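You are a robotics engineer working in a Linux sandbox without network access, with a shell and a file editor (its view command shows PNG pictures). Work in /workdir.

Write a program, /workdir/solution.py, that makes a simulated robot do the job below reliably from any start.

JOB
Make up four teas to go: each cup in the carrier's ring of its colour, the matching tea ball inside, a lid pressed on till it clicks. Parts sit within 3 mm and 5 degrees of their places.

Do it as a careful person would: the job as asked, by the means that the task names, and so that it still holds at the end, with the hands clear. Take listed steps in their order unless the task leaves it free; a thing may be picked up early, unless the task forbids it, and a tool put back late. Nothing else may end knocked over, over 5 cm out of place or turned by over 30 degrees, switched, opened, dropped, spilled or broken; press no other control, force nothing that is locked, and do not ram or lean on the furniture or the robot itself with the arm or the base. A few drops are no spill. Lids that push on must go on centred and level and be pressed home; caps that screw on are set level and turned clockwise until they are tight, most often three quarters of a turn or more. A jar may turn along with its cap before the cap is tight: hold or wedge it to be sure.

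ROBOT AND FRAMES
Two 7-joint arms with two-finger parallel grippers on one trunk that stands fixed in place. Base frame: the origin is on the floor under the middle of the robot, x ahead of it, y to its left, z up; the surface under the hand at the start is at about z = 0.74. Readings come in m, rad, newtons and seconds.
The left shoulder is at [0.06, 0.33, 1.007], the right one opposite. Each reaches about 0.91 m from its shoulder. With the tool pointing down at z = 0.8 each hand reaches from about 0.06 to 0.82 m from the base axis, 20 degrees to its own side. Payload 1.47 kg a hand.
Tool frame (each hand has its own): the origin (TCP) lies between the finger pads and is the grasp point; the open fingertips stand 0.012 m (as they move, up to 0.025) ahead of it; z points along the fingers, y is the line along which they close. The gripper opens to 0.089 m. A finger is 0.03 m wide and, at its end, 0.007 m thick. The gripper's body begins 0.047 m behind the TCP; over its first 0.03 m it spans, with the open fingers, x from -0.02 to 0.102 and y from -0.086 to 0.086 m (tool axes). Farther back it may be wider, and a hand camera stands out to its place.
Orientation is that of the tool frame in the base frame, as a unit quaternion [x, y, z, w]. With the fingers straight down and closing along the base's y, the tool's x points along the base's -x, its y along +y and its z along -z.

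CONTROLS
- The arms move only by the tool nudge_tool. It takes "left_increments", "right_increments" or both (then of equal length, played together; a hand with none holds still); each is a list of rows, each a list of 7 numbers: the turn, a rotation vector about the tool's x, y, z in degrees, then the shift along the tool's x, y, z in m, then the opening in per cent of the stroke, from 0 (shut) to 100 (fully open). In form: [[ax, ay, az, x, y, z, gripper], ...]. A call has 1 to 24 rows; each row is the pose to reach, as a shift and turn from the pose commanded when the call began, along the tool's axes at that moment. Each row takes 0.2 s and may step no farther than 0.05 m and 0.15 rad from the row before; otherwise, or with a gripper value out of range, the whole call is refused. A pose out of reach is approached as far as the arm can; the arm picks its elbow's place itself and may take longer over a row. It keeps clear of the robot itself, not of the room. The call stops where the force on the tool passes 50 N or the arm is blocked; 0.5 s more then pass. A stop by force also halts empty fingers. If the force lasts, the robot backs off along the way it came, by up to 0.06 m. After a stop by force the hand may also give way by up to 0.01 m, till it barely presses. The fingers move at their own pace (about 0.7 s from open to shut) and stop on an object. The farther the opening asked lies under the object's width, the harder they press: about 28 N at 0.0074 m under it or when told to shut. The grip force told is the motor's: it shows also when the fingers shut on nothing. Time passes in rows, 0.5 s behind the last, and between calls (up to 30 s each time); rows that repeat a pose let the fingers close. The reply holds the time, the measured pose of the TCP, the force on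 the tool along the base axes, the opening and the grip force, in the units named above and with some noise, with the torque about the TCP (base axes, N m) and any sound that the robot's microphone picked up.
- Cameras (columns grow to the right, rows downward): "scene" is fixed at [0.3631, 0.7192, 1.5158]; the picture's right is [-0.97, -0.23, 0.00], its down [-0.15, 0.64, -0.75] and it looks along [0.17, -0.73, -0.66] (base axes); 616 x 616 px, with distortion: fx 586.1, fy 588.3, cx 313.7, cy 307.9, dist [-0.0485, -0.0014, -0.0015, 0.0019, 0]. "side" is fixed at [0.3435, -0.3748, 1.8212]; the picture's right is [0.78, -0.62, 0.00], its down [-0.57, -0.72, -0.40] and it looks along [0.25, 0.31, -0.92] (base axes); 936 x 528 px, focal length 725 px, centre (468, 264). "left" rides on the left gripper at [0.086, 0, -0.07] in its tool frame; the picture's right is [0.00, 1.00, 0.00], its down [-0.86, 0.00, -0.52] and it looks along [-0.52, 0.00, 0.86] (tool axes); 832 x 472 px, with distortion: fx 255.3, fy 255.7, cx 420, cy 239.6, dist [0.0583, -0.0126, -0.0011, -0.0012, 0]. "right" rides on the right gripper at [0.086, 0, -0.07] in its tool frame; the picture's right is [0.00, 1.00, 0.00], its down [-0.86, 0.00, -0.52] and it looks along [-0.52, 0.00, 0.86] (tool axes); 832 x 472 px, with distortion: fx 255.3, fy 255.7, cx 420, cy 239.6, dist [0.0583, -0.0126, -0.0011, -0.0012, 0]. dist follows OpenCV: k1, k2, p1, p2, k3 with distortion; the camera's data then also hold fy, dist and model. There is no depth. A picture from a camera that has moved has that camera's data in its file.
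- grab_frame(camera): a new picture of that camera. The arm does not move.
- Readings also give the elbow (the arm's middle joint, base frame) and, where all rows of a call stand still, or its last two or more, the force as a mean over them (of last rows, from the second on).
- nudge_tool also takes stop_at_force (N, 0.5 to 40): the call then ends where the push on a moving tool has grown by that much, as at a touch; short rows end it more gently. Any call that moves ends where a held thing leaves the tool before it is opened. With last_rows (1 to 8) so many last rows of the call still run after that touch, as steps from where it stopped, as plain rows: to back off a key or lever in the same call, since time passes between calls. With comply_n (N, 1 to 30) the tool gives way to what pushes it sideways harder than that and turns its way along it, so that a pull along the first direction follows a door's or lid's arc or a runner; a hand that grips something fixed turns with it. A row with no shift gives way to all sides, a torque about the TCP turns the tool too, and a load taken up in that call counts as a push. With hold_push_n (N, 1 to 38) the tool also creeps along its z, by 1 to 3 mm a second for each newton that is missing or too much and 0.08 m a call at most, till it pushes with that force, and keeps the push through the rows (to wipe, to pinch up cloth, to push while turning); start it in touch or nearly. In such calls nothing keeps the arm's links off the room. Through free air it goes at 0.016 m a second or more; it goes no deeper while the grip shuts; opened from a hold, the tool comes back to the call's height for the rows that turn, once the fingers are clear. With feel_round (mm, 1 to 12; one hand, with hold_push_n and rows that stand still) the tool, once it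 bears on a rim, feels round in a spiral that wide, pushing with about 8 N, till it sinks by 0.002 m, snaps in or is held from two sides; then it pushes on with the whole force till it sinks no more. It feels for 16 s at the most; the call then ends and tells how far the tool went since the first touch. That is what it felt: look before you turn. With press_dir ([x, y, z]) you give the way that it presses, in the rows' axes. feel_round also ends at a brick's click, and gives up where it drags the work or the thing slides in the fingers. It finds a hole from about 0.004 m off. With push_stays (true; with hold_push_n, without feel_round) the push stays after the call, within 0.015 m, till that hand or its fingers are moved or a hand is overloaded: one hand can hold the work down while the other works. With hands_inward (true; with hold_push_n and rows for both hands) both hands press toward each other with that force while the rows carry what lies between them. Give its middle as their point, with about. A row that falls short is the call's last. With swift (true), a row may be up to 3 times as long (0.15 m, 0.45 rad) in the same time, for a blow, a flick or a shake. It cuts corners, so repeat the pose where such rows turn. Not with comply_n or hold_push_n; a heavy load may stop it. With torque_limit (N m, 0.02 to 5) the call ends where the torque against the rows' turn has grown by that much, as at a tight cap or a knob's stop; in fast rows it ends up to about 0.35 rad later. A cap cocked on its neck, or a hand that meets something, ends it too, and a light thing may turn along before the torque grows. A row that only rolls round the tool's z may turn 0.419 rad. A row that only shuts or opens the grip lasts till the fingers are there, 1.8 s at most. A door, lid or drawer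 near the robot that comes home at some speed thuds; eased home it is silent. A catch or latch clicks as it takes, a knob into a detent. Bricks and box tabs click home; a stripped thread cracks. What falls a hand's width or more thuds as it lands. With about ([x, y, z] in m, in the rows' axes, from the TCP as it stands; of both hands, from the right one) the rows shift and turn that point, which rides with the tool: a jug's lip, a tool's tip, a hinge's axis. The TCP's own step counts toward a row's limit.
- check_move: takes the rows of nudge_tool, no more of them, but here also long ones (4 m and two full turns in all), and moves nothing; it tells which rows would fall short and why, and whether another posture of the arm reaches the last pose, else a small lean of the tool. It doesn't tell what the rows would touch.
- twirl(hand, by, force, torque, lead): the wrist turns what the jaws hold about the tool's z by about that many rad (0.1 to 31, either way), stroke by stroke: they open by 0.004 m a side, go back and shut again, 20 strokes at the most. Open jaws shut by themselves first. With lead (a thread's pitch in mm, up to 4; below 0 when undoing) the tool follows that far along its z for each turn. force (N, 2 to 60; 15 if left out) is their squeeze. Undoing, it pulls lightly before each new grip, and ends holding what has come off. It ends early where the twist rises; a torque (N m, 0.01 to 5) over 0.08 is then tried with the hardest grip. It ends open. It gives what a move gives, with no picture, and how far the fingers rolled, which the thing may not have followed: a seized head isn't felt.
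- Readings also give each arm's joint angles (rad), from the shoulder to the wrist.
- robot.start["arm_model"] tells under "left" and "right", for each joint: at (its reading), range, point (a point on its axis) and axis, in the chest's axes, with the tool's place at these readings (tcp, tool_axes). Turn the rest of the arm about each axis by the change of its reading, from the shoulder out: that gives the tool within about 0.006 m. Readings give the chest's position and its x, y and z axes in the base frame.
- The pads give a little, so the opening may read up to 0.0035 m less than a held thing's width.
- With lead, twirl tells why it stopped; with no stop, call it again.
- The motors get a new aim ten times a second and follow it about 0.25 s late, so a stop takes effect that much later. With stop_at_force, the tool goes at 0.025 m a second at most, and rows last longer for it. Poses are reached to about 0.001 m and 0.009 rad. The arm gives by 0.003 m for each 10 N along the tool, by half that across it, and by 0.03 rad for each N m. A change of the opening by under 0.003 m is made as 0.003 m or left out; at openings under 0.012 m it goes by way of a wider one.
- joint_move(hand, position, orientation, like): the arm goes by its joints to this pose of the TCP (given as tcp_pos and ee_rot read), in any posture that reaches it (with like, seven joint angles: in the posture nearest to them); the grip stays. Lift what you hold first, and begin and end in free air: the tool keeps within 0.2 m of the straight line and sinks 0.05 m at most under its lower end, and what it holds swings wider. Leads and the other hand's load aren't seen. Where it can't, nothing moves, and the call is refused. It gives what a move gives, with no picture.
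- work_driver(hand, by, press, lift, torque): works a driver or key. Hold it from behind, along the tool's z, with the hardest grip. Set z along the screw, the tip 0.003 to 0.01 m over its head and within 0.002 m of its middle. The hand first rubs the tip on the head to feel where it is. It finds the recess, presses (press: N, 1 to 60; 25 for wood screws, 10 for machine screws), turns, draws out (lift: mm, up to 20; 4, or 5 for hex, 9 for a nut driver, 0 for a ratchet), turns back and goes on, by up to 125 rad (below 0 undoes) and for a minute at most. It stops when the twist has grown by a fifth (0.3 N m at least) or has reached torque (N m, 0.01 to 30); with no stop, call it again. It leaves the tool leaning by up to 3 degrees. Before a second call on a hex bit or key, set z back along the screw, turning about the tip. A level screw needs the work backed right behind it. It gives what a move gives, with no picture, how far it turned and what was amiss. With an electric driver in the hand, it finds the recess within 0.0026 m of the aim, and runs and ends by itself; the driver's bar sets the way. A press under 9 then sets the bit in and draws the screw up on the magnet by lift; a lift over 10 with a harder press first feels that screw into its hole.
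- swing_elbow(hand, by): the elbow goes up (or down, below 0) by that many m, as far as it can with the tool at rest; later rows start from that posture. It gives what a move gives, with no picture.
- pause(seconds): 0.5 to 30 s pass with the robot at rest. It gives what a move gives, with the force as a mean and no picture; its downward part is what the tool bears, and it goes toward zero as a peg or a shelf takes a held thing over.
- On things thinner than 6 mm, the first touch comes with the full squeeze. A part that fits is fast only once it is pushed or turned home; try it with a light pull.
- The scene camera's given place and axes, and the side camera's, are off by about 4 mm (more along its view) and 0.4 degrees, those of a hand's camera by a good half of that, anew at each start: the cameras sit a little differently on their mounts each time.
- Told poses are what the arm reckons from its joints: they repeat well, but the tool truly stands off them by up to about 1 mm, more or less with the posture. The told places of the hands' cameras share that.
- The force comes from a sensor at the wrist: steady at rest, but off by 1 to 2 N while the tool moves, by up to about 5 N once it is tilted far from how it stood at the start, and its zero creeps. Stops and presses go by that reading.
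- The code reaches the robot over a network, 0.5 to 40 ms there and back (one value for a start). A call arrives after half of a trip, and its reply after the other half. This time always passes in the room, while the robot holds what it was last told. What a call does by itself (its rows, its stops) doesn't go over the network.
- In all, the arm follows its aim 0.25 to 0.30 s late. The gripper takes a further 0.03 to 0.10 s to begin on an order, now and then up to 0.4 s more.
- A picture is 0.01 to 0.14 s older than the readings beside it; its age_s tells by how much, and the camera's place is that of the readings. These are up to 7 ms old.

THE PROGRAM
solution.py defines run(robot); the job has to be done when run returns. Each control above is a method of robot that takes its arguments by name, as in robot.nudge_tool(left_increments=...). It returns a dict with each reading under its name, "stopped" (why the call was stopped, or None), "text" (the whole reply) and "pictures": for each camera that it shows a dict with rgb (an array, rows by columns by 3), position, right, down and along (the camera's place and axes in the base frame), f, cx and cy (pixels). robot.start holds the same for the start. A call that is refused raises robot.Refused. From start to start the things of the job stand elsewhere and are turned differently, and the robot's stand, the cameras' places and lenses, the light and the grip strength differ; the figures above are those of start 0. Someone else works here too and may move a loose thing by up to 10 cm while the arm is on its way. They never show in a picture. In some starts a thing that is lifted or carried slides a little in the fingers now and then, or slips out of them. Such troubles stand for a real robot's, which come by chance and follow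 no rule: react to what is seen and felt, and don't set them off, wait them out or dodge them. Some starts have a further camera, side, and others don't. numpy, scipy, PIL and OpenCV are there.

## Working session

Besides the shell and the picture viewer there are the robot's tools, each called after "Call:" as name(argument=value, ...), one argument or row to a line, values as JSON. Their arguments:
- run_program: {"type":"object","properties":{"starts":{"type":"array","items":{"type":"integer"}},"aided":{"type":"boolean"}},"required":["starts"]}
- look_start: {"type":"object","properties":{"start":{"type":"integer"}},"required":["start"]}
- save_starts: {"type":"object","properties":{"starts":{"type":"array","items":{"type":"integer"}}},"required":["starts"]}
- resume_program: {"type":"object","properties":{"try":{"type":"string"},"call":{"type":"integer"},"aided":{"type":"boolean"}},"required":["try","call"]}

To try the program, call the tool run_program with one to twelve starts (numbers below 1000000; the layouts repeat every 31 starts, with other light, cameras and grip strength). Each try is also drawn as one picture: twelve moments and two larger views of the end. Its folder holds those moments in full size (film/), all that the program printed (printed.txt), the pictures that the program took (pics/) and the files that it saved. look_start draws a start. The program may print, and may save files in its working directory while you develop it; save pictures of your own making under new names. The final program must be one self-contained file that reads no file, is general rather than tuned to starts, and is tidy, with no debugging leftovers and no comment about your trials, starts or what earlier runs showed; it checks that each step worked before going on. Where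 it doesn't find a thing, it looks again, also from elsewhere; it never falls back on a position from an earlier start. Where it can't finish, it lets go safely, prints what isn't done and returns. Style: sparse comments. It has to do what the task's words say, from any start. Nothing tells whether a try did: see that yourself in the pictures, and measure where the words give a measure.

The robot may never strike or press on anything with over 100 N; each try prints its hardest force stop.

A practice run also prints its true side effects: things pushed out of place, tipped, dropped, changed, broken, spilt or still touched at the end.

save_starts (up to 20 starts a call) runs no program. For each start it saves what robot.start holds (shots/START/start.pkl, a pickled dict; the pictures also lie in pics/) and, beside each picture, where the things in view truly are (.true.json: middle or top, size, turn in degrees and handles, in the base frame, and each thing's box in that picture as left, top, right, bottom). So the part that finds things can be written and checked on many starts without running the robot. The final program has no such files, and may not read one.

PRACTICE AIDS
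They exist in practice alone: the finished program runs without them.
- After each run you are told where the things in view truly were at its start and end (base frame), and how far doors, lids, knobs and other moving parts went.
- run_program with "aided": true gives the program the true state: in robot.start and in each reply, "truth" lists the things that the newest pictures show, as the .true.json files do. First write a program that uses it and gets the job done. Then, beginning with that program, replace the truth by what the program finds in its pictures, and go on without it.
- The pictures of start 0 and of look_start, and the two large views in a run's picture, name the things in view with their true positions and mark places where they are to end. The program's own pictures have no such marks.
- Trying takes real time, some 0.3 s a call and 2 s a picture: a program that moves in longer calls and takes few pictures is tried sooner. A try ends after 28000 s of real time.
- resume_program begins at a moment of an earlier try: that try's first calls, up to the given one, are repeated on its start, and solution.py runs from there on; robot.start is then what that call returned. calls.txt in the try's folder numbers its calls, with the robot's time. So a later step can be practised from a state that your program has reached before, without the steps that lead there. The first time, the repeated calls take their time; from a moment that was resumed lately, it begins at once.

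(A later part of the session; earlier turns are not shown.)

```bash
cd /workdir && cat src/30_view.py src/35_world.py
```

```text
CHROMA = {WOOD: (0, 0), WHITE: (-0.21, 0.19), RED: (0.62, 0.15), GREEN: (-0.6, -0.17),
          BLUE: (-0.55, 0.6), YELLOW: (0.03, -0.62)}
GLARE_MARGIN = 0.02
CELL = 0.003
GRID = np.stack(np.meshgrid(np.arange(0.2, 1.2, CELL), np.arange(-0.8, 0.85, CELL), [0.0], indexing="ij"), -1)[:, :, 0]
Outline = namedtuple("Outline", "body points corners normals top")
Fit = namedtuple("Fit", "motion seen match doubt")


def colour_labels(image):
    """A label for each pixel, by its hue relative to that of the table's wood."""
    smooth = cv2.GaussianBlur(image, (0, 0), 0.8)
    logs = np.log(smooth + 4)
    chroma = logs[..., [0, 2]] - logs[..., [1]]
    value = smooth.max(-1)
    samples, wood = chroma[::4, ::4][value[::4, ::4] > 45], np.array([0.19, -0.25])
    for spread in (0.22, 0.15, 0.1):
        near = samples[np.linalg.norm(samples - wood, axis=1) < spread]
        if len(near) > 500:
            wood = np.median(near, axis=0)
    hues = (np.array([CHROMA[label] for label in range(DARK)]) + wood).astype(np.float32)
    scores = 2 * chroma @ hues.T - (hues ** 2).sum(1)
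    scores[..., WHITE] -= GLARE_MARGIN
    labels = scores.argmax(-1).astype(np.uint8)
    labels[value < np.where(labels <= WHITE, 36, 16)] = DARK
    return labels


class View:
    """A picture from a hand's camera."""

    def __init__(self, picture, arm, other):
        self.image = np.asarray(picture["rgb"], np.float32)
        self.labels = colour_labels(self.image)
        self.size = np.array(self.labels.shape[::-1])
        self.arm, self.tool = arm, arm.R
        left, _, right = np.linalg.svd(np.array([picture[name] for name in ("right", "down", "along")], float))
        self.told = np.array(picture["position"], float), left @ right
        self.focal = np.array([picture["f"], picture.get("fy", picture["f"])], float)
        self.centre = np.array([picture["cx"], picture["cy"]], float)
        self.distortion = np.array(picture.get("dist", np.zeros(5)), float)
        self.field = 1.25 * ((self.size / 2 / self.focal) ** 2).sum()
        self.mounted(arm.mount)
        self.found = set()
        self.robot = self.outlines(arm.hand_bodies()[:7] + other.hand_bodies() + other.link_bodies())

    def mounted(self, mount):
        self.slack = 0.0005 if mount.any() else 0.005
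        self.origin = self.told[0] + self.tool @ mount[:3]
        self.axes = self.told[1] @ rotation(self.tool @ mount[3:]).T

    def project(self, points):
        """Pixels of points; NaN for those far outside the picture."""
        own = (points - self.origin) @ self.axes.T
        depth = np.maximum(own[..., 2], 1e-6)
        x, y = own[..., 0] / depth, own[..., 1] / depth
        r = x * x + y * y
        r = np.where(r < self.field, r, np.nan)
        k1, k2, p1, p2, k3 = self.distortion
        gain = 1 + r * (k1 + r * (k2 + r * k3))
        return np.stack([x * gain + 2 * p1 * x * y + p2 * (r + 2 * x * x),
                         y * gain + 2 * p2 * x * y + p1 * (r + 2 * y * y)], -1) * self.focal + self.centre

    def on_plane(self, pixel, z):
        flat = cv2.undistortPoints(((np.asarray(pixel, float) - self.centre) / self.focal).reshape(1, 1, 2),
                                   np.eye(3), self.distortion)
        ray = np.append(flat, 1.0) @ self.axes
        return self.origin + ray * (z - self.origin[2]) / min(ray[2], -0.01)

    def inside(self, pixels, margin=0):
        return ((pixels >= margin) & (pixels <= self.size - 1 - margin)).all(-1)

    def labels_at(self, pixels):
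        inside = self.inside(pixels)
        column, row = np.moveaxis(np.where(inside[..., None], pixels + 0.5, 0).astype(int), -1, 0)
        return np.where(inside, self.labels[row, column], DARK)

    def steepness(self, point):
        return np.arctan2(apart(point, self.origin), self.origin[2] - point[2])

    def outlines(self, bodies):
        found = []
        for body in bodies:
            pixels = self.project(body.points)
            valid = np.flatnonzero(np.isfinite(pixels[:, 0]))
            if len(valid) > 3 and self.inside(pixels[valid], -40).any():
                hull = valid[cv2.convexHull(pixels[valid].astype(np.float32), returnPoints=False)[:, 0]]
                sides = np.roll(pixels[hull], -1, 0) - pixels[hull]
                normals = sides[:, ::-1] * [1, -1] / (np.linalg.norm(sides, axis=1, keepdims=True) + 1e-9)
                found.append(Outline(body, body.points[hull], pixels[hull], normals, body.points[:, 2].max()))
        return found

    @staticmethod
    def depth_in(outline, pixels):
        """How many pixels deep these lie within an outline."""
        return ((outline.normals * outline.corners).sum(1) - pixels @ outline.normals.T).min(-1)

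    def hidden(self, points, label, blockers):
        """Which points lie behind something else, or in front of something of their own colour."""
        pixels = self.project(points)
        hidden, alike = ~self.inside(pixels, 4), np.zeros(len(points), bool)
        if not hidden.all():
            low, high = pixels[~hidden].min(0) - 4, pixels[~hidden].max(0) + 4
            for blocker in sorted(blockers, key=lambda outline: outline.top):
                if (blocker.corners.max(0) > low).all() and (blocker.corners.min(0) < high).all():
                    depth = self.depth_in(blocker, pixels)
                    hidden |= (depth > -2.5) & (blocker.top > points[:, 2] + 0.002)
                    alike = alike | (depth > -2.5) if blocker.body.label == label else alike & (depth < 2.5)
        return hidden | alike

    def contour(self, outline, blockers, window=None):
        """Evenly spaced points of an outline that are open to view, their normals, and their share of it."""
        lengths = np.linalg.norm(np.roll(outline.corners, -1, 0) - outline.corners, axis=1)
        ends = np.cumsum(lengths)
        marks = np.linspace(0, ends[-1], int(np.clip(ends[-1] / 2.5, 16, 120)), endpoint=False)
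        side = np.searchsorted(ends, marks, side="right")
        share = ((ends[side] - marks) / lengths[side])[:, None]
        points = share * outline.points[side] + (1 - share) * np.roll(outline.points, -1, 0)[side]
        open_ = ~self.hidden(points, outline.body.label, blockers)
        if window:
            open_ &= self.depth_in(window, self.project(points)) > 2.5
        return points[open_], outline.normals[side][open_], open_.mean()

    def edge_gaps(self, points, normals, label, reach):
        """How many pixels farther out the true edge of a patch of this colour lies; NaN where there is none."""
        pixels = self.project(points)
        steps = np.arange(-reach - 3, reach + 3) + 0.5
        runs = np.cumsum(self.labels_at(pixels[:, None] + steps[:, None] * normals[:, None]) == label, axis=1)
        runs = np.pad(runs, ((0, 0), (1, 0)))
        drop = 2 * runs[:, 3:-3] - runs[:, :-6] - runs[:, 6:]
        offsets = np.arange(-reach, reach + 1)
        best = (drop - 0.9 * np.abs(offsets) / (reach + 1)).argmax(1)
        fine = offsets[best][:, None] + np.arange(-2.5, 2.6, 0.5)
        probes = (pixels[:, None] + fine[..., None] * normals[:, None]).astype(np.float32)
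        colours = cv2.remap(self.image, probes[..., 0], probes[..., 1], cv2.INTER_LINEAR)
        slope = np.linalg.norm(colours[:, 2:] - colours[:, :-2], axis=-1)
        weight = np.maximum(slope - 0.6 * slope.max(1, keepdims=True), 0) + 1e-6
        gaps = (weight * fine[:, 1:-1]).sum(1) / weight.sum(1)
        return np.where(drop[np.arange(len(best)), best] >= 2, gaps, np.nan)

    def trace(self, bodies, blockers, reach, window=None):
        outlines = self.outlines(bodies)
        points, normals, gaps, seen = [np.zeros((0, 3))], [np.zeros((0, 2))], [np.zeros(0)], 0.0
        for outline in outlines:
            others = blockers + [other for other in outlines if other is not outline]
            some, outward, share = self.contour(outline, others, window)
            if len(some):
                points.append(some)
                normals.append(outward)
                gaps.append(self.edge_gaps(some, outward, outline.body.label, reach))
                seen = max(seen, share)
        return np.vstack(points), np.vstack(normals), np.concatenate(gaps), seen

    def fit(self, bodies, pivot, freedoms, blockers, reaches=(9, 5, 2), window=None):
        """Moves bodies onto their edges in the picture. `freedoms` are twists, each as large as is likely."""
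        freedoms = np.vstack([freedoms, np.r_[self.slack * unit(pivot - self.origin), 0, 0, 0]])
        amounts, prior = np.zeros(len(freedoms)), np.eye(len(freedoms))
        for reach in reaches:
            motion = Motion(pivot, amounts @ freedoms)
            moved = [body._replace(points=motion.apply(body.points)) for body in bodies]
            points, normals, gaps, seen = self.trace(moved, blockers, reach, window)
            found = np.isfinite(gaps)
            if found.sum() < 8:
                return Fit(Motion(pivot, np.zeros(6)), seen if len(gaps) >= 14 else 0.0, 0.0, 1.0)
            points, normals, wanted = points[found], normals[found], gaps[found]
            flows = freedoms[:, None, :3] + np.cross(freedoms[:, None, 3:], points - pivot)
            slopes = (((self.project(points + 0.01 * flows) - self.project(points)) * normals).sum(-1) / 0.01).T
            step, errors = 0, wanted
            for scale in np.geomspace(reach, max(0.6, reach / 4), 5):
                weights = 0.5 / (1 + (errors / scale) ** 2)
                normal = slopes.T * weights @ slopes + prior
                step = np.linalg.solve(normal, slopes.T @ (weights * wanted) - amounts)
                errors = wanted - slopes @ step
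            amounts = amounts + step
        spread = freedoms[:-1, :3].T @ np.linalg.inv(normal)[:-1, :-1] @ freedoms[:-1, :3]
        near = np.clip(0.0009 * self.focal[0] / np.linalg.norm(pivot - self.origin), 0.9, 2.0)
        return Fit(Motion(pivot, amounts[:-1] @ freedoms[:-1]), seen, (np.abs(errors) < near).sum() / len(gaps),
                   float(np.sqrt(np.linalg.eigvalsh(spread)[-1])))

    def covered(self, outlines, margin=3):
        mask = np.zeros(self.labels.shape, np.uint8)
        for outline in outlines:
            cv2.fillConvexPoly(mask, outline.corners.round().astype(np.int32), 1)
        return cv2.dilate(mask, np.ones((2 * margin + 1,) * 2, np.uint8)) > 0

    def plan_view(self, z):
        """The labels laid out on the grid at this height; dark where the robot is in the way."""
        labels = np.where(self.covered(self.robot), DARK, self.labels).astype(np.uint8)
        pixels = np.nan_to_num(self.project(GRID + z * UP), nan=-9).astype(np.float32)
        return cv2.remap(labels, pixels[..., 0], pixels[..., 1], cv2.INTER_NEAREST, borderValue=DARK)

    def showing(self, body, blockers, window=None):
        """How often each label occurs on the part of a body that is open to view."""
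        counts = np.zeros(DARK + 1, int)
        for outline in self.outlines([body]):
            middle = outline.points.mean(0)
            points = np.vstack([middle + share * (outline.points - middle) for share in (0.4, 0.6, 0.8)])
            pixels = self.project(points)
            open_ = self.inside(pixels) if window is None else self.depth_in(window, pixels) > 1
            for blocker in blockers:
                open_ &= (self.depth_in(blocker, pixels) < -1) | (blocker.top < points[:, 2])
            counts += np.bincount(self.labels_at(pixels[open_]), minlength=DARK + 1)
        return counts

    def patches(self, label, covered):
        """The middles of the patches of one colour that nothing known accounts for, with their radii."""
        mask = ((self.labels == label) & ~covered).astype(np.uint8)
        mask = cv2.morphologyEx(cv2.morphologyEx(mask, cv2.MORPH_CLOSE, np.ones((3, 3))), cv2.MORPH_OPEN, np.ones((3, 3)))
        depth = cv2.distanceTransform(np.pad(mask, 1), cv2.DIST_L2, 5)[1:-1, 1:-1]
        peaks = (depth >= 3) & (depth >= cv2.dilate(depth, np.ones((15, 15))) - 0.7)
        return [(middle, depth[round(middle[1]), round(middle[0])])
                for middle in cv2.connectedComponentsWithStats(peaks.astype(np.uint8))[3][1:]]


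STEEPEST = deg(64)
SLIDE = np.eye(6)[:2] * 0.01
SLIDE_AND_TURN = np.eye(6)[[0, 1, 5]] * [[0.01], [0.01], [0.2]]
ANY_WAY = np.diag([0.01] * 3 + [0.03] * 3)
RESTING_LEANS = {"cup": (0, 30, 60, 83, 180), "ball": (0, 43, 102), "lid": (0, 18, 35)}


def disc(outer, inner=0.0):
    reach = int(outer / CELL) + 1
    radius = CELL * np.hypot(*np.mgrid[-reach:reach + 1, -reach:reach + 1])
    kernel = ((radius <= outer) & (radius >= inner)).astype(np.float32)
    return kernel / kernel.sum()


def peak_of(scores):
    index = np.unravel_index(scores.argmax(), scores.shape)
    return scores[index], GRID[index][0], GRID[index][1]


class World:
    """What is known of the things on the table."""

    def __init__(self):
        self.things, self.carrier, self.card, self.views = [], None, None, 0
        self.bare, self.card_edge, self.looks = np.zeros((3, *GRID.shape[:2]), np.float32)

    def obstacles(self):
        return self.things + [fixture for fixture in (self.carrier, self.card) if fixture]

    def seated(self, kind, seat):
        return next((thing for thing in self.things if thing.kind == kind and thing.seat == seat), None)

    def riders(self, thing):
        """The parts that move when this one is slid."""
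        return [other for other in self.things if other is thing or (thing.seat and other.seat == thing.seat and thing.kind != "ball")]

    def loose(self, kind, seat):
        return [thing for thing in self.things if thing.kind == kind and thing.colour in (seat, WHITE) and not thing.seat]

    def count(self, kind):
        colours = [thing.colour for thing in self.things if thing.kind == kind]
        return len(colours if kind == "lid" else set(colours))

    def unexplored(self, point):
        """How much of the table round a point no camera has seen."""
        near = np.linalg.norm(GRID[..., :2] - point[:2], axis=-1) < 0.16
        return (near & (self.looks < 1)).sum() + 0.3 * (near & (self.looks < 2)).sum()

    def place_of(self, thing, seat, spot=None):
        """Where the foot of a part is to go: into its seat, or else to the spot."""
        if not seat:
            return spot
        cup = thing.kind != "cup" and self.seated("cup", seat)
        return (cup.foot if cup else self.carrier.ring(seat, CARRIER_FLOOR)) + SEAT_HEIGHT[thing.kind] * UP

    def free_spots(self, thing, room=0.06):
        spots = GRID[::10, ::10][self.bare[::10, ::10] > 0.9] + TABLE * UP
        spots = spots[(spots[:, 0] > 0.4) & (np.abs(spots[:, 1]) < 0.5)]
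        gaps = [body.distance(spots + 0.01 * UP) for body in self.obstacles() if body is not thing]
        return spots[np.min(gaps, axis=0) > room]

    @contextmanager
    def supposing(self, gone=None, added=()):
        real, self.things = self.things, [thing for thing in self.things if thing is not gone] + list(added)
< truncated lines 281-291 >
...e the card's front edge stands on it."""
        labels = view.plan_view(TABLE)
        wood, white = (labels == WOOD).astype(np.float32), (labels == WHITE).astype(np.float32)
        self.bare = np.maximum(self.bare, cv2.filter2D(wood, -1, disc(0.045)))
        self.looks += (labels != DARK) & (np.linalg.norm(GRID[..., :2] - view.origin[:2], axis=-1) < 1.3 * (view.origin[2] - TABLE))
        ahead, behind = np.roll(wood, 2, 0), np.roll(white, -2, 0)
        self.card_edge += ahead * behind - 0.3 * ahead * np.roll(wood, -2, 0) - 0.3 * np.roll(white, 2, 0) * behind

    def find_card(self):
        open_behind = np.roll(self.bare, -round(0.075 / CELL), 0) > 0.9
        evidence, best = np.clip(self.card_edge, -0.6, 1) - open_behind, (0.45,)
        reach = int(CARD_HALF / CELL)
        for yaw in deg(np.arange(-30, 30.1, 1.5)):
            line = np.zeros((2 * reach + 1,) * 2, np.float32)
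            end = np.round(reach * np.array([np.cos(yaw), -np.sin(yaw)])).astype(int)
            cv2.line(line, (reach - end).tolist(), (reach + end).tolist(), 1.0)
            best = max(best, (*peak_of(cv2.filter2D(evidence, -1, line / line.sum())), yaw))
        self.card = Card(*best[1:]) if len(best) > 1 else None
        if self.card:
            self.things = [thing for thing in self.things if self.card.distance(thing.middle[None])[0] > 0.005]

    def find_carrier(self, view):
        """Searches the whole picture for the square of four rings."""
        labels = view.plan_view(CARRIER_TOP)
        rings = {colour: cv2.filter2D((labels == colour).astype(np.float32), -1, disc(RING_OUTER, RING_INNER))
                 for colour in COLOURS}
        layouts = [self.carrier.corners] if self.carrier else [
            dict(zip(COLOURS, corners)) for corners in itertools.permutations(itertools.product((1, -1), repeat=2))]
        best, guess = 0.9 if self.carrier else 2.2, None
        for corners, turn in itertools.product(layouts, deg(np.arange(-45, 45, 6))):
            model = Carrier(0, 0, turn + (self.carrier.yaw if self.carrier else 0), corners)
            score, x, y = peak_of(sum(np.roll(rings[colour], -np.round(model.ring(colour)[:2] / CELL).astype(int), (0, 1))
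                                      for colour in COLOURS))
            if score > best:
                best, guess = score, Carrier(x, y, model.yaw, corners)
        return guess

    def track_carrier(self, view):
        load = [thing for thing in self.things if thing.seat]
        blockers = self.blockers(view, self.carrier, *load)

        def fitted(carrier, jump):
            cargo = view.outlines([body._replace(points=jump.apply(body.points))
                                   for thing in load if thing.kind != "ball" for body in thing.bodies()])
            return view.fit(carrier.rings(), carrier.to_world(CARRIER_TOP * UP), SLIDE_AND_TURN,
                            blockers + cargo, (14, 8, 4, 2))

        def accept(*motions):
            for motion, body in itertools.product(motions, (self.carrier, *load)):
                body.shift(motion)
            view.found.add(self.carrier)

        if self.carrier:
            if view.steepness(self.carrier.to_world(CARRIER_TOP * UP)) > STEEPEST - deg(10):
                return
            fit = fitted(self.carrier, Motion(self.carrier.origin, np.zeros(6)))
            if fit.match > 0.55 and fit.doubt < 0.0004:
                accept(fit.motion)
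            if fit.match > 0.55 or fit.seen < 0.5:
                return
        guess = self.find_carrier(view)
        if guess:
            old = self.carrier or guess
            jump = Motion(old.origin, np.r_[guess.origin - old.origin, 0, 0, guess.yaw - old.yaw])
            fit = fitted(guess, jump)
            if fit.match > 0.6 and fit.doubt < 0.0006:
                self.carrier = old
                accept(jump, fit.motion)

    def calibrate(self, arm, views):
        """Finds how the hand's camera sits on its mount from views of the rings at several yaws."""
        rows, wanted = [np.eye(9)[:6] / np.repeat([0.004, 0.005], 3)[:, None]], [np.zeros(6)]
        pivot = self.carrier.to_world(CARRIER_TOP * UP)
        for view in views:
            view.mounted(np.zeros(6))
            view.slack = 0.0
            fit = view.fit(self.carrier.rings(), pivot, ANY_WAY, self.blockers(view, self.carrier), (14, 8, 4, 2, 2))
            if fit.match > 0.7 and fit.doubt < 0.0006:
                lever = np.cross(view.tool.T, pivot - view.origin).T
                block = np.block([[-view.tool, -lever], [np.zeros((3, 3)), -view.tool]])
                weights = 1 / np.repeat([0.0004, 0.003], 3)
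                rows.append(weights[:, None] * np.hstack([block, np.eye(6)[:, [0, 1, 5]]]))
                wanted.append(weights * fit.motion.twist)
        solution, misfit = np.linalg.lstsq(np.vstack(rows), np.concatenate(wanted), rcond=None)[:2]
        if len(rows) < 4 or misfit.sum() > 60:
            return False
        arm.mount = solution[:6]
        return True

    def opening_of(self, view, ball):
        """For a ball within a cup: that cup, and the outline of the mouth through which it is seen."""
        for cup in self.things:
            if cup.kind == "cup" and cup.upright and apart(cup.foot, ball.foot) < 0.02 and ball.foot[2] < cup.at(0.04)[2]:
                mouth = view.outlines([Body(cup, WHITE, circle(cup.at(HEIGHT["cup"]), cup.axis, 0.028, 32))])
                return cup, mouth[0] if mouth else None
        return None, None

    def locate(self, view, thing, *but, reaches=(9, 5, 2), freedoms=None):
        """Fits a resting part to the picture; also tells how much of it shows in its own colour."""
        cup, mouth = self.opening_of(view, thing) if thing.kind == "ball" else (None, None)
        if cup and not mouth:
            return Fit(Motion(thing.foot, np.zeros(6)), 0.0, 0.0, 1.0), 0.5
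        blockers = self.blockers(view, thing, *but, *((cup, self.carrier) if cup else ()))
        if freedoms is None:
            freedoms = SLIDE if thing.upright else SLIDE_AND_TURN
        bodies = thing.bodies()
        fit = view.fit(bodies[1:] if thing.kind == "cup" and thing.seat else bodies, thing.middle, freedoms,
                       blockers, reaches, mouth)
        bodies = [body._replace(points=fit.motion.apply(body.points)) for body in bodies]
        counts = [view.showing(body, blockers + view.outlines([other for other in bodies if other is not body]), mouth)
                  for body in bodies]
        own = sum(count[body.label] for count, body in zip(counts, bodies))
        return fit, (own + 3) / (sum(counts)[:DARK].sum() + 6)

    def track(self, view, thing):
        """Follows a part; returns False if it ought to show in this picture and does not."""
        steepness = view.steepness(thing.middle)
        if steepness > (deg(20) if thing.seat else STEEPEST):
            return True
        fit, filled = self.locate(view, thing)
        if fit.seen < 0.3:
            return True
        if fit.match < 0.5 or filled < 0.6:
            thing.misses += fit.seen > 0.6 and steepness < deg(45)
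            if filled < 0.25 or thing.misses > 2:
                self.things.remove(thing)
            return False
        doubt = fit.doubt + view.slack * np.tan(steepness)
        if doubt < max(1.2 * thing.doubt, 0.0008) or np.linalg.norm(fit.motion.twist[:2]) > 0.002 + 3 * doubt:
            for body in self.riders(thing) if thing.kind == "lid" else [thing]:
                body.shift(fit.motion)
            thing.doubt = doubt
            view.found.add(thing)
        thing.misses, thing.last_seen = 0, self.views
        return True

    def guesses(self, view, label, pixel):
        """The parts that a patch of colour could belong to."""
        def standing(kind, colour, height):
            return Thing(kind, colour, view.on_plane(pixel, TABLE + height) - height * UP)

        if label != WHITE:
            return [standing("ball", label, 0.011)]
        cup = standing("cup", WHITE, 0.07)
        wall, rim = cup.bodies()
        counts = view.showing(wall, view.robot + view.outlines([rim]))
        cup.colour = max(COLOURS, key=lambda colour: counts[colour])
        return [standing("lid", WHITE, 0.011)] + ([cup] if counts[cup.colour] > max(5, 0.4 * counts.sum()) else [])

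    def discover(self, view, strays):
        """Looks for parts in what the known things leave unexplained; `strays` were not where they had been."""
        for label in (WHITE, *COLOURS):
            blockers = self.blockers(view, *strays)
            for pixel, radius in view.patches(label, view.covered([b for b in blockers if b.body.label != WOOD])):
                point = view.on_plane(pixel, TABLE + 0.01)
                size = radius * np.linalg.norm(point - view.origin) / view.focal[0]
                if view.steepness(point) > STEEPEST or not (0.012 if label == WHITE else 0.005) < size < 0.08:
                    continue
                best, found = 0.7, None
                for guess in self.guesses(view, label, pixel):
                    fit, filled = self.locate(view, guess, *strays, reaches=(12, 8, 4, 2))
                    if fit.seen > 0.55 and filled > 0.75 and fit.match > best:
                        guess.shift(fit.motion)
                        best, found = fit.match, guess
                if found:
                    self.admit(view, found, strays)

    def admit(self, view, found, strays):
        if any(body.distance(found.middle[None])[0] < 0.6 * RADIUS[found.kind]
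               for body in self.obstacles() if body not in strays):
            return
        same = [thing for thing in strays if (thing.kind, thing.colour) == (found.kind, found.colour)
                and apart(thing.foot, found.foot) < 0.15]
        if same:
            thing = min(same, key=lambda thing: apart(thing.foot, found.foot))
            strays.remove(thing)
            thing.foot, thing.axis, thing.seat, thing.doubt = found.foot, found.axis, None, 1.0
            found = thing
        if found not in self.things:
            self.things.append(found)
        self.track(view, found)

    def agreement(self, guess, views, scales):
        """Fits a part that may lie any way to the pictures, ever less freely; tells how well it then agrees."""
        tip = 0.03 if guess.kind == "ball" else 0.15
        freedoms = np.diag([0.01, 0.01, 0.006, tip, tip, 0.2])
        for scale in scales:
            score, weight = 0.0, 0.0
            for view in views:
                fit, filled = self.locate(view, guess, freedoms=scale * freedoms,
                                          reaches=(14, 8, 4, 2) if scale == 1 else (4, 2))
                guess.shift(fit.motion)
                score, weight = score + fit.seen * fit.match * filled, weight + fit.seen
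        return score / max(weight, 0.4 * len(views))

    def postures(self, view, thing):
        """The ways in which a fallen part could lie, on the table or on the carrier, the likeliest first."""
        known = [outline for outline in self.blockers(view, self.carrier)
                 if thing.kind == "cup" or getattr(outline.body.owner, "kind", None) != "cup"]
        axes = [np.cos(deg(lean)) * UP + np.sin(deg(lean)) * heading(azimuth) for lean in RESTING_LEANS[thing.kind]
                for azimuth in deg(np.arange(0, 360, 30) if lean % 180 else [0])]
        scored = []
        for label in {body.label for body in thing.bodies()}:
            for pixel, radius in view.patches(label, view.covered(known)):
                point = view.on_plane(pixel, TABLE + 0.02)
                size = radius * np.linalg.norm(point - view.origin) / view.focal[0]
                if view.steepness(point) > deg(55) or not 0.45 < size / RADIUS[thing.kind] < 1.9:
                    continue
                for axis, support in itertools.product(axes, (TABLE, CARRIER_TOP, CARRIER_FLOOR + HEIGHT["cup"])):
                    guess = Thing(thing.kind, thing.colour, -axis * HEIGHT[thing.kind] / 2, axis)
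                    middle = view.on_plane(pixel, support - guess.outline()[:, 2].min())
                    if support == TABLE or self.carrier.distance((middle * [1, 1, 0])[None])[0] < 0.01:
                        guess.foot += middle
                        scored.append((self.agreement(guess, [view], [1]), guess))
        return [guess for score, guess in sorted(scored, key=lambda pair: -pair[0]) if score > 0.5]

    def reinstate(self, thing, guesses, views):
        """Takes a fallen part back among the known things if one of the guesses holds in all the pictures."""
        scores = [self.agreement(guess, views, (1, 0.3, 0.05)) for guess in guesses]
        best = guesses[np.argmax(scores)]
        if max(scores) < 0.55:
            return False
        thing.foot, thing.axis, thing.seat, thing.doubt, thing.upset = best.foot, best.axis, None, 1.0, False
        if best.upright:
            thing.foot, thing.axis = best.middle - UP * HEIGHT[thing.kind] / 2, UP
            if thing.kind != "lid" and np.linalg.norm(thing.foot - self.place_of(thing, thing.colour)) < 0.014:
                thing.seat, thing.foot[2] = thing.colour, self.place_of(thing, thing.colour)[2]
            elif thing.foot[2] < TABLE + 0.006:
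                thing.foot[2] = TABLE
        self.things.append(thing)
        return True

    def gauge(self, view):
        """Measures how the held part sits in the fingers, which squeeze a cup or lid oval."""
        arm = view.arm
        thing, now, closing = arm.held.thing, arm.carried(), arm.R[:, 1]
        thing.foot, thing.axis = now.foot, now.axis
        if arm.held.grasp.style == "across":
            return
        squash = max(0.0, 1 - (arm.width + 0.0011) / SOFT_WIDTH.get(thing.kind, 0.001))
        bodies = [body._replace(points=body.points - squash * np.outer((body.points - thing.foot) @ closing, closing))
                  for body in thing.bodies()]
        freedoms = np.zeros((5, 6))
        freedoms[:3, :3] = [[0.0015], [0.0005], [0.0015]] * arm.R.T
        freedoms[3:, 3:] = deg(1.2 if thing.kind == "lid" else 2) * circle(np.zeros(3), thing.axis, 1.0, 4)[:2]
        fit = view.fit(bodies, thing.at(0.85 * HEIGHT[thing.kind]), freedoms, self.blockers(view, thing, self.carrier),
                       (10, 6, 3, 2))
        if fit.match > 0.5:
            thing.shift(fit.motion)
            arm.held = hold_of(thing, arm.pose, arm.held.grasp)
            view.found.add(thing)

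    def observe(self, view):
        self.views += 1
        held = view.arm.held and view.arm.held.thing
        if held:
            self.gauge(view)
        self.track_carrier(view)
        shut = [thing.seat for thing in self.things if thing.kind == "lid" and thing.seat]
        open_ = [thing for thing in self.things if thing is not held and (thing.kind == "lid" or thing.seat not in shut)]
        strays = [thing for thing in open_ if not self.track(view, thing)]
        self.discover(view, strays)
```

```bash
cd /workdir && cat src/40_plan.py; cat dev/hook.py; cat dev/rep.py dev/stats.py dev/calls.py; ls runs
```

```text
# A grasp puts the point at `height` on the part's axis at `point` of the tool frame; `tilt` is the tool's at set-down.
Jaws = namedtuple("Jaws", "width opening shut release")
Grasp = namedtuple("Grasp", "style jaws tilt height point cost")
Plan = namedtuple("Plan", "cost arm grasp pick spot")
JAWS = {"cup": Jaws(0.056, 0.08, 0.051, 0.076), "base": Jaws(0.048, 0.072, 0.042, 0.068),
        "ball": Jaws(0.025, 0.044, 0.0, 0.04), "knob": Jaws(0.008, 0.024, 0.0, 0.013),
        "lid": Jaws(0.047, 0.066, 0.039, 0.062)}
HALF_WAY = {"cup": 83, "ball": 43}
BALL_TILT = deg(10.5)
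TILT_RANGE = deg([-30, 58])


def grasps(thing):
    """The ways to take an upright part from above."""
    jaws = JAWS[thing.kind]
    tip = fingertip(jaws.width)
    if thing.kind == "cup":
        for tilt, depth in itertools.product(deg([0, 8, 15, 22, 30, 37, 44, 50, 58]), (0.019, 0.009)):
            yield Grasp("rim", jaws, tilt, 0.0695, (0, 0, tip - depth), tilt + 0.6 * (depth < 0.01))
    elif thing.kind == "lid":
        for tilt in deg([0, 5, 10, 14, 18, 25, 32, 40, 48, 56]):
            aside = -0.009 * min(1, tilt / deg(25))
            yield Grasp("boss", jaws, tilt, 0.011 + (0.0155 + aside) * np.sin(tilt), (aside, 0, tip), 2 * tilt)
    else:
        knob = JAWS["knob"]
        for tilt in deg([0, 4, 8, 10, 12, 14, 16, 19, 22, 26]):
            yield Grasp("knob", knob, tilt, 0.0236, (-0.02 * tilt, 0, fingertip(knob.width)),
                        5 * tilt + 3 * (tilt > BALL_TILT))
        for tilt in deg([0, 15, 25, 32, 39, 45, 51, 58]):
            yield Grasp("body", jaws, tilt, 0.0105, (-0.009 * min(1, tilt / deg(30)), 0, tip - 0.005), 0.5 + tilt)


def grasps_across(thing, yaw, tilt):
    """The grasps of a toppled part that stand it up, or turn it half way, or else leave it as it lies."""
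    x, _, z = thing.axis @ Pose((0, 0, 0), yaw, tilt).R
    needed, jaws = np.arctan2(x, -z), JAWS[thing.kind]
    options = [(14 + abs(tilt), tilt)]
    for rest in deg([0, HALF_WAY.get(thing.kind, 0)]):
        wanted = needed - np.sign(needed) * rest
        final = np.clip(wanted, *TILT_RANGE)
        if abs(wanted - final) < deg(16) and thing.axis[2] < np.cos(1.4 * rest):
            options.append((4 * rest + 5 * abs(wanted - final) + (4 if thing.kind == "lid" else 0.3) * abs(final), final))
    cost, final = min(options)
    if thing.kind == "cup":
        holds = [(jaws, 0.0695, 0.014)] * int(abs(needed) < deg(115)) + [(JAWS["base"], 0.014, 0.012)] * int(abs(needed) > deg(75))
    else:
        holds = [(jaws, 0.0105, 0.004) if thing.kind == "ball" else (jaws, 0.011 + 0.0155 * abs(np.sin(needed)), 0.0)]
    return [Grasp("across", jaws, final, height, (0, 0, fingertip(jaws.width) - depth), cost) for jaws, height, depth in holds]


def pose_for(point_in_world, point_in_tool, *angles):
    pose = Pose((0, 0, 0), *angles)
    return pose.moved(point_in_world - pose.R @ np.asarray(point_in_tool))


def lowest_of_hand(pose, width):
    return pose.to_world(hand_points(width))[:, 2].min()


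def lift_of(thing, seat):
    """How far above its place a part has to be before it can come in from the side."""
    if seat is None:
        return 0.03
    return {"cup": 0.044, "ball": 0.079, "lid": 0.022}[thing.kind]


class Planner:
    def __init__(self, world, arms):
        self.world, self.arms = world, arms

    def clearance(self, arm, pose, opening, ignore=(), hold=None):
        points = pose.to_world(hand_points(round(opening, 3)))
        wrist = arm.wrist(pose)
        forearm = np.array([wrist, wrist + 0.1 * unit(arm.shoulder + 0.3 * UP - wrist)])
        gap = min(0.05, points[:, 2].min() - TABLE + 0.02, wrist[2] - 0.055 - TABLE)
        if hold:
            load = held_at(hold, pose).outline()
            points, ignore, gap = np.vstack([points, load]), (*ignore, hold.thing), min(gap, load[:, 2].min() - TABLE)
        low = points[points[:, 2] < TABLE + 0.15]
        for body in self.world.obstacles():
            near = points if isinstance(body, Card) else low
            if body in ignore or not len(near) or (isinstance(body, Thing) and apart(body.foot, pose.p) > 0.4):
                continue
            gap = min(gap, body.distance(near).min(), body.distance(forearm).min() - 0.055)
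        return gap

    def best_yaw(self, arm, point, in_tool, tilt, lift, opening, ignore, yaws=None, after=None):
        """The cheapest pose that has the tool's point at this point, and that can be left upward."""
        middle = arm.outward(point)
        if yaws is None:
            yaws = middle + deg(np.arange(-120, 121, 15) if tilt < deg(12) else np.arange(-84, 85, 6))
        options = []
        for yaw in yaws:
            pose = pose_for(point, in_tool, yaw, tilt)
            stretch = max(arm.stretch(pose), arm.stretch(pose.moved(lift * UP)))
            if stretch <= MAX_STRETCH:
                options.append((0.12 * (yaw - middle) ** 2 + 15 * max(0, stretch - EASY_STRETCH)
                                + (0.1 * abs(yaw - after.yaw) if after else 0), pose))
        best = (np.inf, None)
        for cost, pose in sorted(options, key=lambda option: option[0]):
            if cost >= best[0]:
                break
            cost += 12 * max(arm.strain(step) for step in (after or pose).steps_to(pose, 0.06, 0.35))
            if cost >= best[0]:
                continue
            gap = min(self.clearance(arm, pose.moved(up * UP), opening, ignore) for up in (0, 0.025))
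            cost += 100 * max(0, 0.018 - gap)
            if gap > 0.002 and cost < best[0]:
                best = (cost, pose)
        return best

    def setting(self, arm, hold, foot, seat, after):
        """The cheapest pose that sets the held thing down with its foot at this place."""
        ignore = [hold.thing] + [thing for thing in self.world.things if seat and thing.seat == seat]
        if seat and hold.thing.kind == "ball":
            ignore.append(self.world.carrier)
        return self.best_yaw(arm, foot, hold.foot, hold.lean[0], lift_of(hold.thing, seat),
                             hold.grasp.jaws.width + 0.014, ignore, after=after)

    def pickings(self, thing):
        """The ways to take a part, the cheapest first."""
        plans = []
        for arm in self.arms:
            if thing.upright:
                options = [(grasp, grasp.tilt, None) for grasp in grasps(thing)]
            else:
                middle, azimuth = arm.outward(thing.foot), np.arctan2(thing.axis[1], thing.axis[0])
                yaws = [yaw for yaw in azimuth + np.pi * np.arange(-1, 4) if abs(yaw - middle) < deg(130)]
                options = [(grasp, tilt, [yaw]) for yaw in yaws for tilt in np.linspace(*TILT_RANGE, 12)
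                           for grasp in grasps_across(thing, yaw, tilt)]
            for grasp, tilt, yaws in options:
                cost, pick = self.best_yaw(arm, thing.at(grasp.height), grasp.point, tilt, 0.04,
                                           grasp.jaws.opening, [thing], yaws)
                if pick and lowest_of_hand(pick, grasp.jaws.width) > TABLE + 0.001:
                    cost += grasp.cost + 0.5 * apart(thing.foot, arm.shoulder) + thing.failures[arm, grasp]
                    plans.append(Plan(cost, arm, grasp, pick, None))
        return sorted(plans, key=lambda plan: plan.cost)

    def direct(self, thing, seat):
        """The best way to take a part and put it into its seat in one go."""
        best = None
        for plan in self.pickings(thing):
            if best and plan.cost >= best.cost:
                break
            if plan.grasp.style == "body" or plan.grasp.tilt > deg(31 if thing.kind == "cup" else 27):
                continue
            hold = hold_of(thing, plan.pick, plan.grasp)
            cost = plan.cost + self.setting(plan.arm, hold, self.world.place_of(thing, seat), seat, plan.pick)[0]
            if cost < (best.cost if best else np.inf):
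                best = plan._replace(cost=cost)
        return best

    def staged(self, thing, seat):
        """A way to bring a part to a free spot of the table from which it can go straight to its seat."""
        goal = self.world.place_of(thing, seat)
        spots = sorted(self.world.free_spots(thing), key=lambda spot: apart(spot, thing.foot) + 0.3 * apart(spot, goal))
        plans = self.pickings(thing)[:3]
        best = None
        for rank, spot in enumerate(spots):
            if min(apart(spot, arm.shoulder) for arm in self.arms) > 0.69:
                continue
            if best and rank > best[1] + 12:
                break
            for plan in plans:
                hold = hold_of(thing, plan.pick, plan.grasp)
                cost = plan.cost + self.setting(plan.arm, hold, spot, None, plan.pick)[0]
                if np.isfinite(cost):
                    with self.world.supposing(gone=thing):
                        then = self.direct(thing.placed(spot, UP), seat)
                    cost += (then.cost if then else np.inf) + 3 * apart(spot, thing.foot)
                    if cost < (best[0].cost if best else np.inf):
                        best = (plan._replace(cost=cost, spot=spot), best[1] if best else rank)
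                    break
        return best and best[0]

    def righting(self, thing):
        """A way to take a toppled part to a roomy spot of the table."""
        options = []
        for plan in self.pickings(thing)[:6]:
            hold, pose = hold_of(thing, plan.pick, plan.grasp), Pose((0, 0, 0), 0.0, plan.grasp.tilt)
            load = held_at(hold, pose)
            rise = load.foot[2] - min(load.outline()[:, 2].min(), lowest_of_hand(pose, plan.grasp.jaws.width))
            for spot in self.world.free_spots(thing, 0.09)[::2] + rise * UP:
                reach = apart(spot, plan.arm.shoulder)
                if reach < 0.69 and spot[1] * plan.arm.sign > -0.1:
                    cost = plan.cost + self.setting(plan.arm, hold, spot, None, plan.pick)[0]
                    options.append(plan._replace(cost=cost + apart(spot, thing.foot) + 3 * abs(reach - 0.5), spot=spot))
        return min((plan for plan in options if np.isfinite(plan.cost)), key=lambda plan: plan.cost, default=None)

    def plan(self, thing, seat):
        if not thing.upright:
            return self.righting(thing)
        direct = self.direct(thing, seat)
        if direct and (direct.cost < 3.0 or thing.moves > 2):
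            return direct
        staged = self.staged(thing, seat)
        return staged if not direct or (staged and staged.cost + 0.5 < direct.cost) else direct

    def shut_in(self):
        """The balls and lids that could not be reached once the cups stand in the carrier."""
        carrier = self.world.carrier
        cups = [Thing("cup", seat, carrier.ring(seat, CARRIER_FLOOR)) for seat in COLOURS]
        with self.world.supposing(added=cups):
            return [thing for thing in self.world.things if thing.kind != "cup" and not thing.seat
                    and thing.foot[0] > carrier.origin[0] + CARRIER_HALF and not self.pickings(thing)]

    def nudging(self, thing, target, arms):
        """The best way to take hold of a part where it is seated."""
        ignore = [other for other in self.world.things if other.seat == thing.seat] + [self.world.carrier]
        plans = []
        for arm, grasp in itertools.product(arms, grasps(thing)):
            options = [(grasp, thing.at(grasp.height), None, 0.0)]
            if thing.kind == "ball":
                # In the cup the fingers have to stay in the middle of the line that they close along.
                options = []
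                for yaw in arm.outward(target) + deg(np.arange(-90, 91, 15)) if grasp.style == "knob" else ():
                    closing = heading(yaw + np.pi / 2)
                    aside = (thing.foot - target) @ closing
                    options.append((grasp._replace(jaws=grasp.jaws._replace(opening=0.013 + 2 * abs(aside))),
                                    thing.at(grasp.height) - aside * closing, [yaw], 400 * abs(aside)))
            for grasp, point, yaws, extra in options:
                cost, pick = self.best_yaw(arm, point, grasp.point, grasp.tilt, lift_of(thing, thing.seat),
                                           grasp.jaws.opening, ignore, yaws)
                if pick:
                    plans.append(Plan(cost + extra + grasp.cost + 0.5 * apart(point, arm.shoulder), arm, grasp, pick, None))
        if not plans:
            raise Trouble(f"no way to take hold of the {thing}")
        return min(plans, key=lambda plan: plan.cost)

    def route(self, arm, goal):
        """Waypoints to the goal: up, across and down, as low as is clear."""
        start, hold = arm.pose, arm.held
        opening = arm.width if hold else arm.opening
        wanted = 0.014 if hold else 0.025
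        wanted = min(wanted, self.clearance(arm, goal, opening, hold=hold) - 0.003)
        floor = max(start.p[2], goal.p[2]) if hold else max(min(start.p[2], goal.p[2]), TABLE + 0.135)
        best = (-np.inf, None)
        for back, up in sorted(itertools.product((0, 0.06, 0.14), np.arange(0, 0.17, 0.02)), key=sum):
            ends = [end.at_height(max(floor + up, end.p[2])) for end in (start, goal)]
            across = [end.moved(back * heading(arm.outward(end.p))) for end in ends] if back else []
            way = [arm.within_reach(pose) for pose in (ends[0], *across, ends[1])]
            gap = np.inf
            for pose in (step for a, b in zip(way, way[1:]) for step in a.steps_to(b, 0.02, 0.2)):
                gap = min(gap, self.clearance(arm, arm.within_reach(pose), opening, hold=hold))
                if gap <= best[0]:
                    break
            if gap > best[0]:
                best = (gap, way)
            if gap >= wanted:
                break
        if best[0] < 0.0:
            raise Trouble("no clear way for the arm")
        stops = [start] + best[1] + [goal]
        return [b for a, b in zip(stops, stops[1:])
                if b is goal or np.linalg.norm(b.p - a.p) + np.abs(b.angles - a.angles).sum() > 0.002]



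# ---------------------------------------------------------------- dev hook
import pickle, time, sys, traceback
_NAME={v:k for k,v in COLOURS.items()}
class Recorder:
    def __init__(s,robot):
        s.robot=robot;s.start=robot.start;s.Refused=robot.Refused;s.f=open('rec.pkl','wb');s.n=0;s.truth=robot.start.get('truth');s.time=0
        s.dump('start',{},robot.start)
    def dump(s,name,kw,r):
        if isinstance(r,dict):
            r=dict(r);r['pictures']={k:{a:b for a,b in v.items() if a!='rgb'} for k,v in (r.get('pictures') or {}).items()}
        pickle.dump((name,kw,r),s.f);s.f.flush()
    def __getattr__(s,name):
        def call(**kw):
            try: r=getattr(s.robot,name)(**kw)
            except s.Refused as e: s.dump(name,kw,str(e));raise
            s.n+=1;s.dump(name,kw,r);s.truth=r.get('truth');s.time=r.get('time',s.time);return r
        return call
def note(*a): print(*a,file=LOG,flush=True)
def mm(v): return ' '.join(f'{x*1000:.1f}' for x in np.atleast_1d(v))
def true_of(T,thing):
    best=None
    for t in T or []:
        n=t['name'].split()
        if n[-1]==thing.kind and _NAME.get(n[0],WHITE)==thing.colour:
            d=np.linalg.norm(np.array(t['centre'])-thing.middle)
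            if best is None or d<best[0]:best=(d,t)
def instrument(robot):
    def wrap(cls,name,before=None,after=None):
        f=getattr(cls,name);f=getattr(f,'orig',f)
        def g(self,*a,**k):
            if before:before(self,*a,**k)
            r=f(self,*a,**k)
            if after:after(self,r,*a,**k)
            return r
        g.orig=f;setattr(cls,name,g)
    def looked(job,v,arm,survey=False):
        W=job.world;T=robot.truth;tag=sys._getframe(2).f_code.co_name
        if tag in('overlook','still_at'):tag=sys._getframe(3).f_code.co_name
        if tag=='g':tag=sys._getframe(4).f_code.co_name
        s=f'    #{robot.n} {tag} {arm.side[0]} n={"".join(str(sum(t.kind==k for t in W.things)) for k in KINDS)}'
        off=np.zeros(3)
        car=[t for t in T or [] if 'carrier' in t['name']]
        if W.carrier in v.found:
            s+=' car'
            if car: off=(W.carrier.origin-car[0]['centre'])*[1,1,0];s+=f'({mm(off[:2])})'
        if arm.held:
            t=arm.held.thing;s+=f' held{"" if t in v.found else "(NOT GAUGED)"} foot[{mm(arm.held.foot)}] lev{np.degrees(arm.held.lean).round(1)}';q=true_of(T,t)
            if q: s+=f' err[{mm(t.middle-q["centre"]-off)}] tilt {np.degrees(np.arccos(min(1,t.axis[2]))):.1f}/{q["tilt"]}'
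        for t in W.things:
            q=true_of(T,t)
            if t in v.found and q and not(arm.held and t is arm.held.thing):
                e=t.middle-q['centre']
                if np.linalg.norm(e)>(0.012 if survey else 0.005): s+=f' !{t} err[{mm(e)}]'
                elif t.seat and apart(t.foot,v.origin)<0.03: s+=f' {t.kind} off[{mm((t.foot-W.carrier.ring(t.seat))[:2])}] err[{mm((e-off)[:2])}]'
            elif t in v.found and t.seat and apart(t.foot,v.origin)<0.03: s+=f' {t.kind} off[{mm((t.foot-W.carrier.ring(t.seat))[:2])}]'
            elif t in v.found and T is not None and not q and not(arm.held and t is arm.held.thing): s+=f' ?{t} {t.foot[:2].round(3)}'
        note(s)
    wrap(Job,'look',after=looked)
    wrap(Job,'fetch',before=lambda j,k,s:note(f'FETCH {k} {COLOURS[s]} call {robot.n} t={robot.time:.0f}'))
    wrap(Job,'recentre',before=lambda j,k,s:note(f'RECENTRE {k} {COLOURS[s]} call {robot.n}'))
    def troubled(e,*a): Exception.__init__(e,*a);note('TROUBLE',*a,'call',robot.n)
    Trouble.__init__=troubled
    def pose_s(t): return f'{t} mid {t.middle.round(3)} lean {np.degrees(np.arccos(np.clip(t.axis[2],-1,1))):.0f} az {np.degrees(np.arctan2(t.axis[1],t.axis[0])):.0f} seat {t.seat}'
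    def reinstated(w,r,t,g,v):
        q=true_of(robot.truth,t);note(f'  EXAMINED #{robot.n}',r,pose_s(t),'true',q and (q['centre'],q['tilt']))
    wrap(World,'reinstate',after=reinstated)
    wrap(World,'postures',after=lambda w,r,v,t:note(f'    #{robot.n} postures',len(r),r and pose_s(r[0])))
    wrap(Job,'approach',before=lambda j,p,t:note(f'  plan {t} {t.foot[:2].round(3)} {p.arm.side} {p.grasp.style} tilt {np.degrees(p.pick.tilt):.0f}>{np.degrees(p.grasp.tilt):.0f} cost {p.cost:.2f} spot {p.spot}'),after=lambda j,r,p,t:r or note('  MOVED/UNSEEN'))
    wrap(Job,'press',after=lambda j,r,a,p:note('    pressed',r,a.heard,a.force,mm(a.carried().foot-p)))
    wrap(Job,'set_down',after=lambda j,r,a,s,p:r is not None or note('    SETDOWN FAILED',a.p,a.force,a.stopped))
    wrap(Job,'survey',after=lambda j,r:note('SURVEY',[(str(t),t.foot[:2].round(2).tolist()) for t in j.world.things],j.world.card and j.world.card.origin.round(3)))
    wrap(World,'calibrate',after=lambda w,r,a,v:note('  calib',r,mm(a.mount[:3]),np.degrees(a.mount[3:]).round(2)))
    wrap(Arm,'reposture',before=lambda a,p:note('  reposture',a.side,a.joints))
_run=run
def run(robot):
    global LOG
    LOG=open('log.txt','w');rec=Recorder(robot);instrument(rec);t0=time.time()
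    try: _run(rec)
    except Exception: note('CRASH',traceback.format_exc());raise
    note('END calls',rec.n,'robot s',round(rec.time),'real s',round(time.time()-t0),'cpu',round(time.process_time()))
"""short report on runs made with the hook"""
import sys,re,os
for d in sys.argv[1:]:
    L=open(d+'/log.txt').read().splitlines();out=[];fetch=0;offs={}
    for l in L:
        if l.startswith('FETCH'):fetch+=1;cur=l.split()[1:3]
        if re.search('EXAMINED|DROPPED|TROUBLE|CRASH|MOVED|FAILED|NOT GAUGED|calib False|Error',l): out.append(' '.join(cur if fetch else [])+':'+l.strip()[:170])
        if l.startswith('RECENTRE'): out.append(l)
        if 'spot [' in l: out.append(l.strip()[:100])
    n=lambda k:sum(k in l for l in L)
    print(d,'fetch',fetch,'search',n(' search '),'reposture',n('reposture'),'wrong',n(' !')+n(' ?'),L[-1][:70],'|',open(d+'/printed.txt').read().strip()[:300])
    for o in out: print('     ',o)
import sys,re,numpy as np
S={};E={};R=[]
for d in sys.argv[1:]:
    kind=None
    for l in open(d+'/log.txt'):
        if l.startswith('FETCH'): kind,col=l.split()[1:3];first=True;mode='f';before=None
        if l.startswith('RECENTRE'): kind,col=l.split()[1:3];mode='r';seq=[];R.append((d[-7:],kind,col,seq))
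        m=re.search(r'plan .* (left|right) (\w+) tilt (\d+)',l)
        if m: side,tilt=m[1],int(m[3])
        if ' inspect ' in l:
            o={k:np.array([float(a),float(b)]) for k,a,b in re.findall(r'(\w+) off\[(\S+) (\S+?)\]',l)}
            for k,a,b in re.findall(r'(\w+) off\[[^\]]*\] err\[(\S+) (\S+?)\]',l):E.setdefault(k,[]).append((float(a),float(b)))
            if mode=='f' and first and kind in o:
                first=False;v=o[kind]-(o['cup'] if kind=='ball' and 'cup' in o else 0);S.setdefault(kind,[]).append((v[0],v[1]*(1 if side=='left' else -1),tilt))
            if mode=='r':seq.append({k:v.tolist() for k,v in o.items()})
for k,x in S.items():
    x=np.array(x);r=np.hypot(x[:,0],x[:,1]);print(k,len(x),'mean',x[:,:2].mean(0).round(2),'sd',x[:,:2].std(0).round(2),'>1.7:',(r>1.7).sum(),'max',r.max().round(1))
for k,x in E.items(): x=np.array(x);print('measure err',k,x.mean(0).round(2),x.std(0).round(2),np.hypot(*x.T).max().round(1))
if len(R)<25:
    for r in R:print(*r)
"""python dev/calls.py run from to : readings of recorded calls"""
import sys;sys.path.insert(0,'/workdir/dev')
from replay import *
from scipy.spatial.transform import Rotation
g={'__name__':'x'};load(g);R=Replay(sys.argv[1]);A={s:g['Arm'](R,s) for s in('left','right')}
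np.set_printoptions(precision=3,suppress=True,linewidth=200)
for n,(name,kw,r) in enumerate(R.calls[:int(sys.argv[3])+1]):
    if isinstance(r,str): print(n,name,r);continue
    if 'left_tcp_pos' not in r: continue
    side=kw.get('hand') or ('left' if 'left_increments' in kw else 'right');a=A[side];p0,R0=a.p,a.R
    for b in A.values(): b.read(r)
    if n>=int(sys.argv[2]):
        rows=kw.get(side+'_increments');s=''
        if rows: s=f'rows {len(rows)} g{rows[-1][6]:.0f} miss {1000*(a.p-p0-R0@rows[-1][3:6])}'
        print(n,name[:5],side[0],s,'p',a.p,np.degrees(a.pose.angles).round(),'w %.4f %.0fN'%(a.width,a.squeeze),'str %.3f'%a.stretch(a.pose),'q',a.joints.round(2),a.stopped,{k:v for k,v in kw.items() if 'incr' not in k and k!='press_dir'} or '')
002_start0
003_start0
004_start0
005_start0
006_start0
007_start16
007_start3
007_start6
008_start6
009_start6
010_start6
011_start34
012_start32
012_start33
012_start35
012_start36
012_start37
012_start38
012_start39
012_start40
013_start32
014_start32
015_start32
016_start32
017_start31
017_start41
017_start42
017_start43
017_start44
017_start45
018_start46
018_start47
018_start48
018_start49
018_start50
019_start63
019_start64
019_start65
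019_start66
019_start73
019_start77
019_start78
019_start79
019_start80
019_start81
020_start93
020_start94
020_start97
020_start98
021_start100
021_start101
021_start93
021_start94
021_start96
021_start99
```

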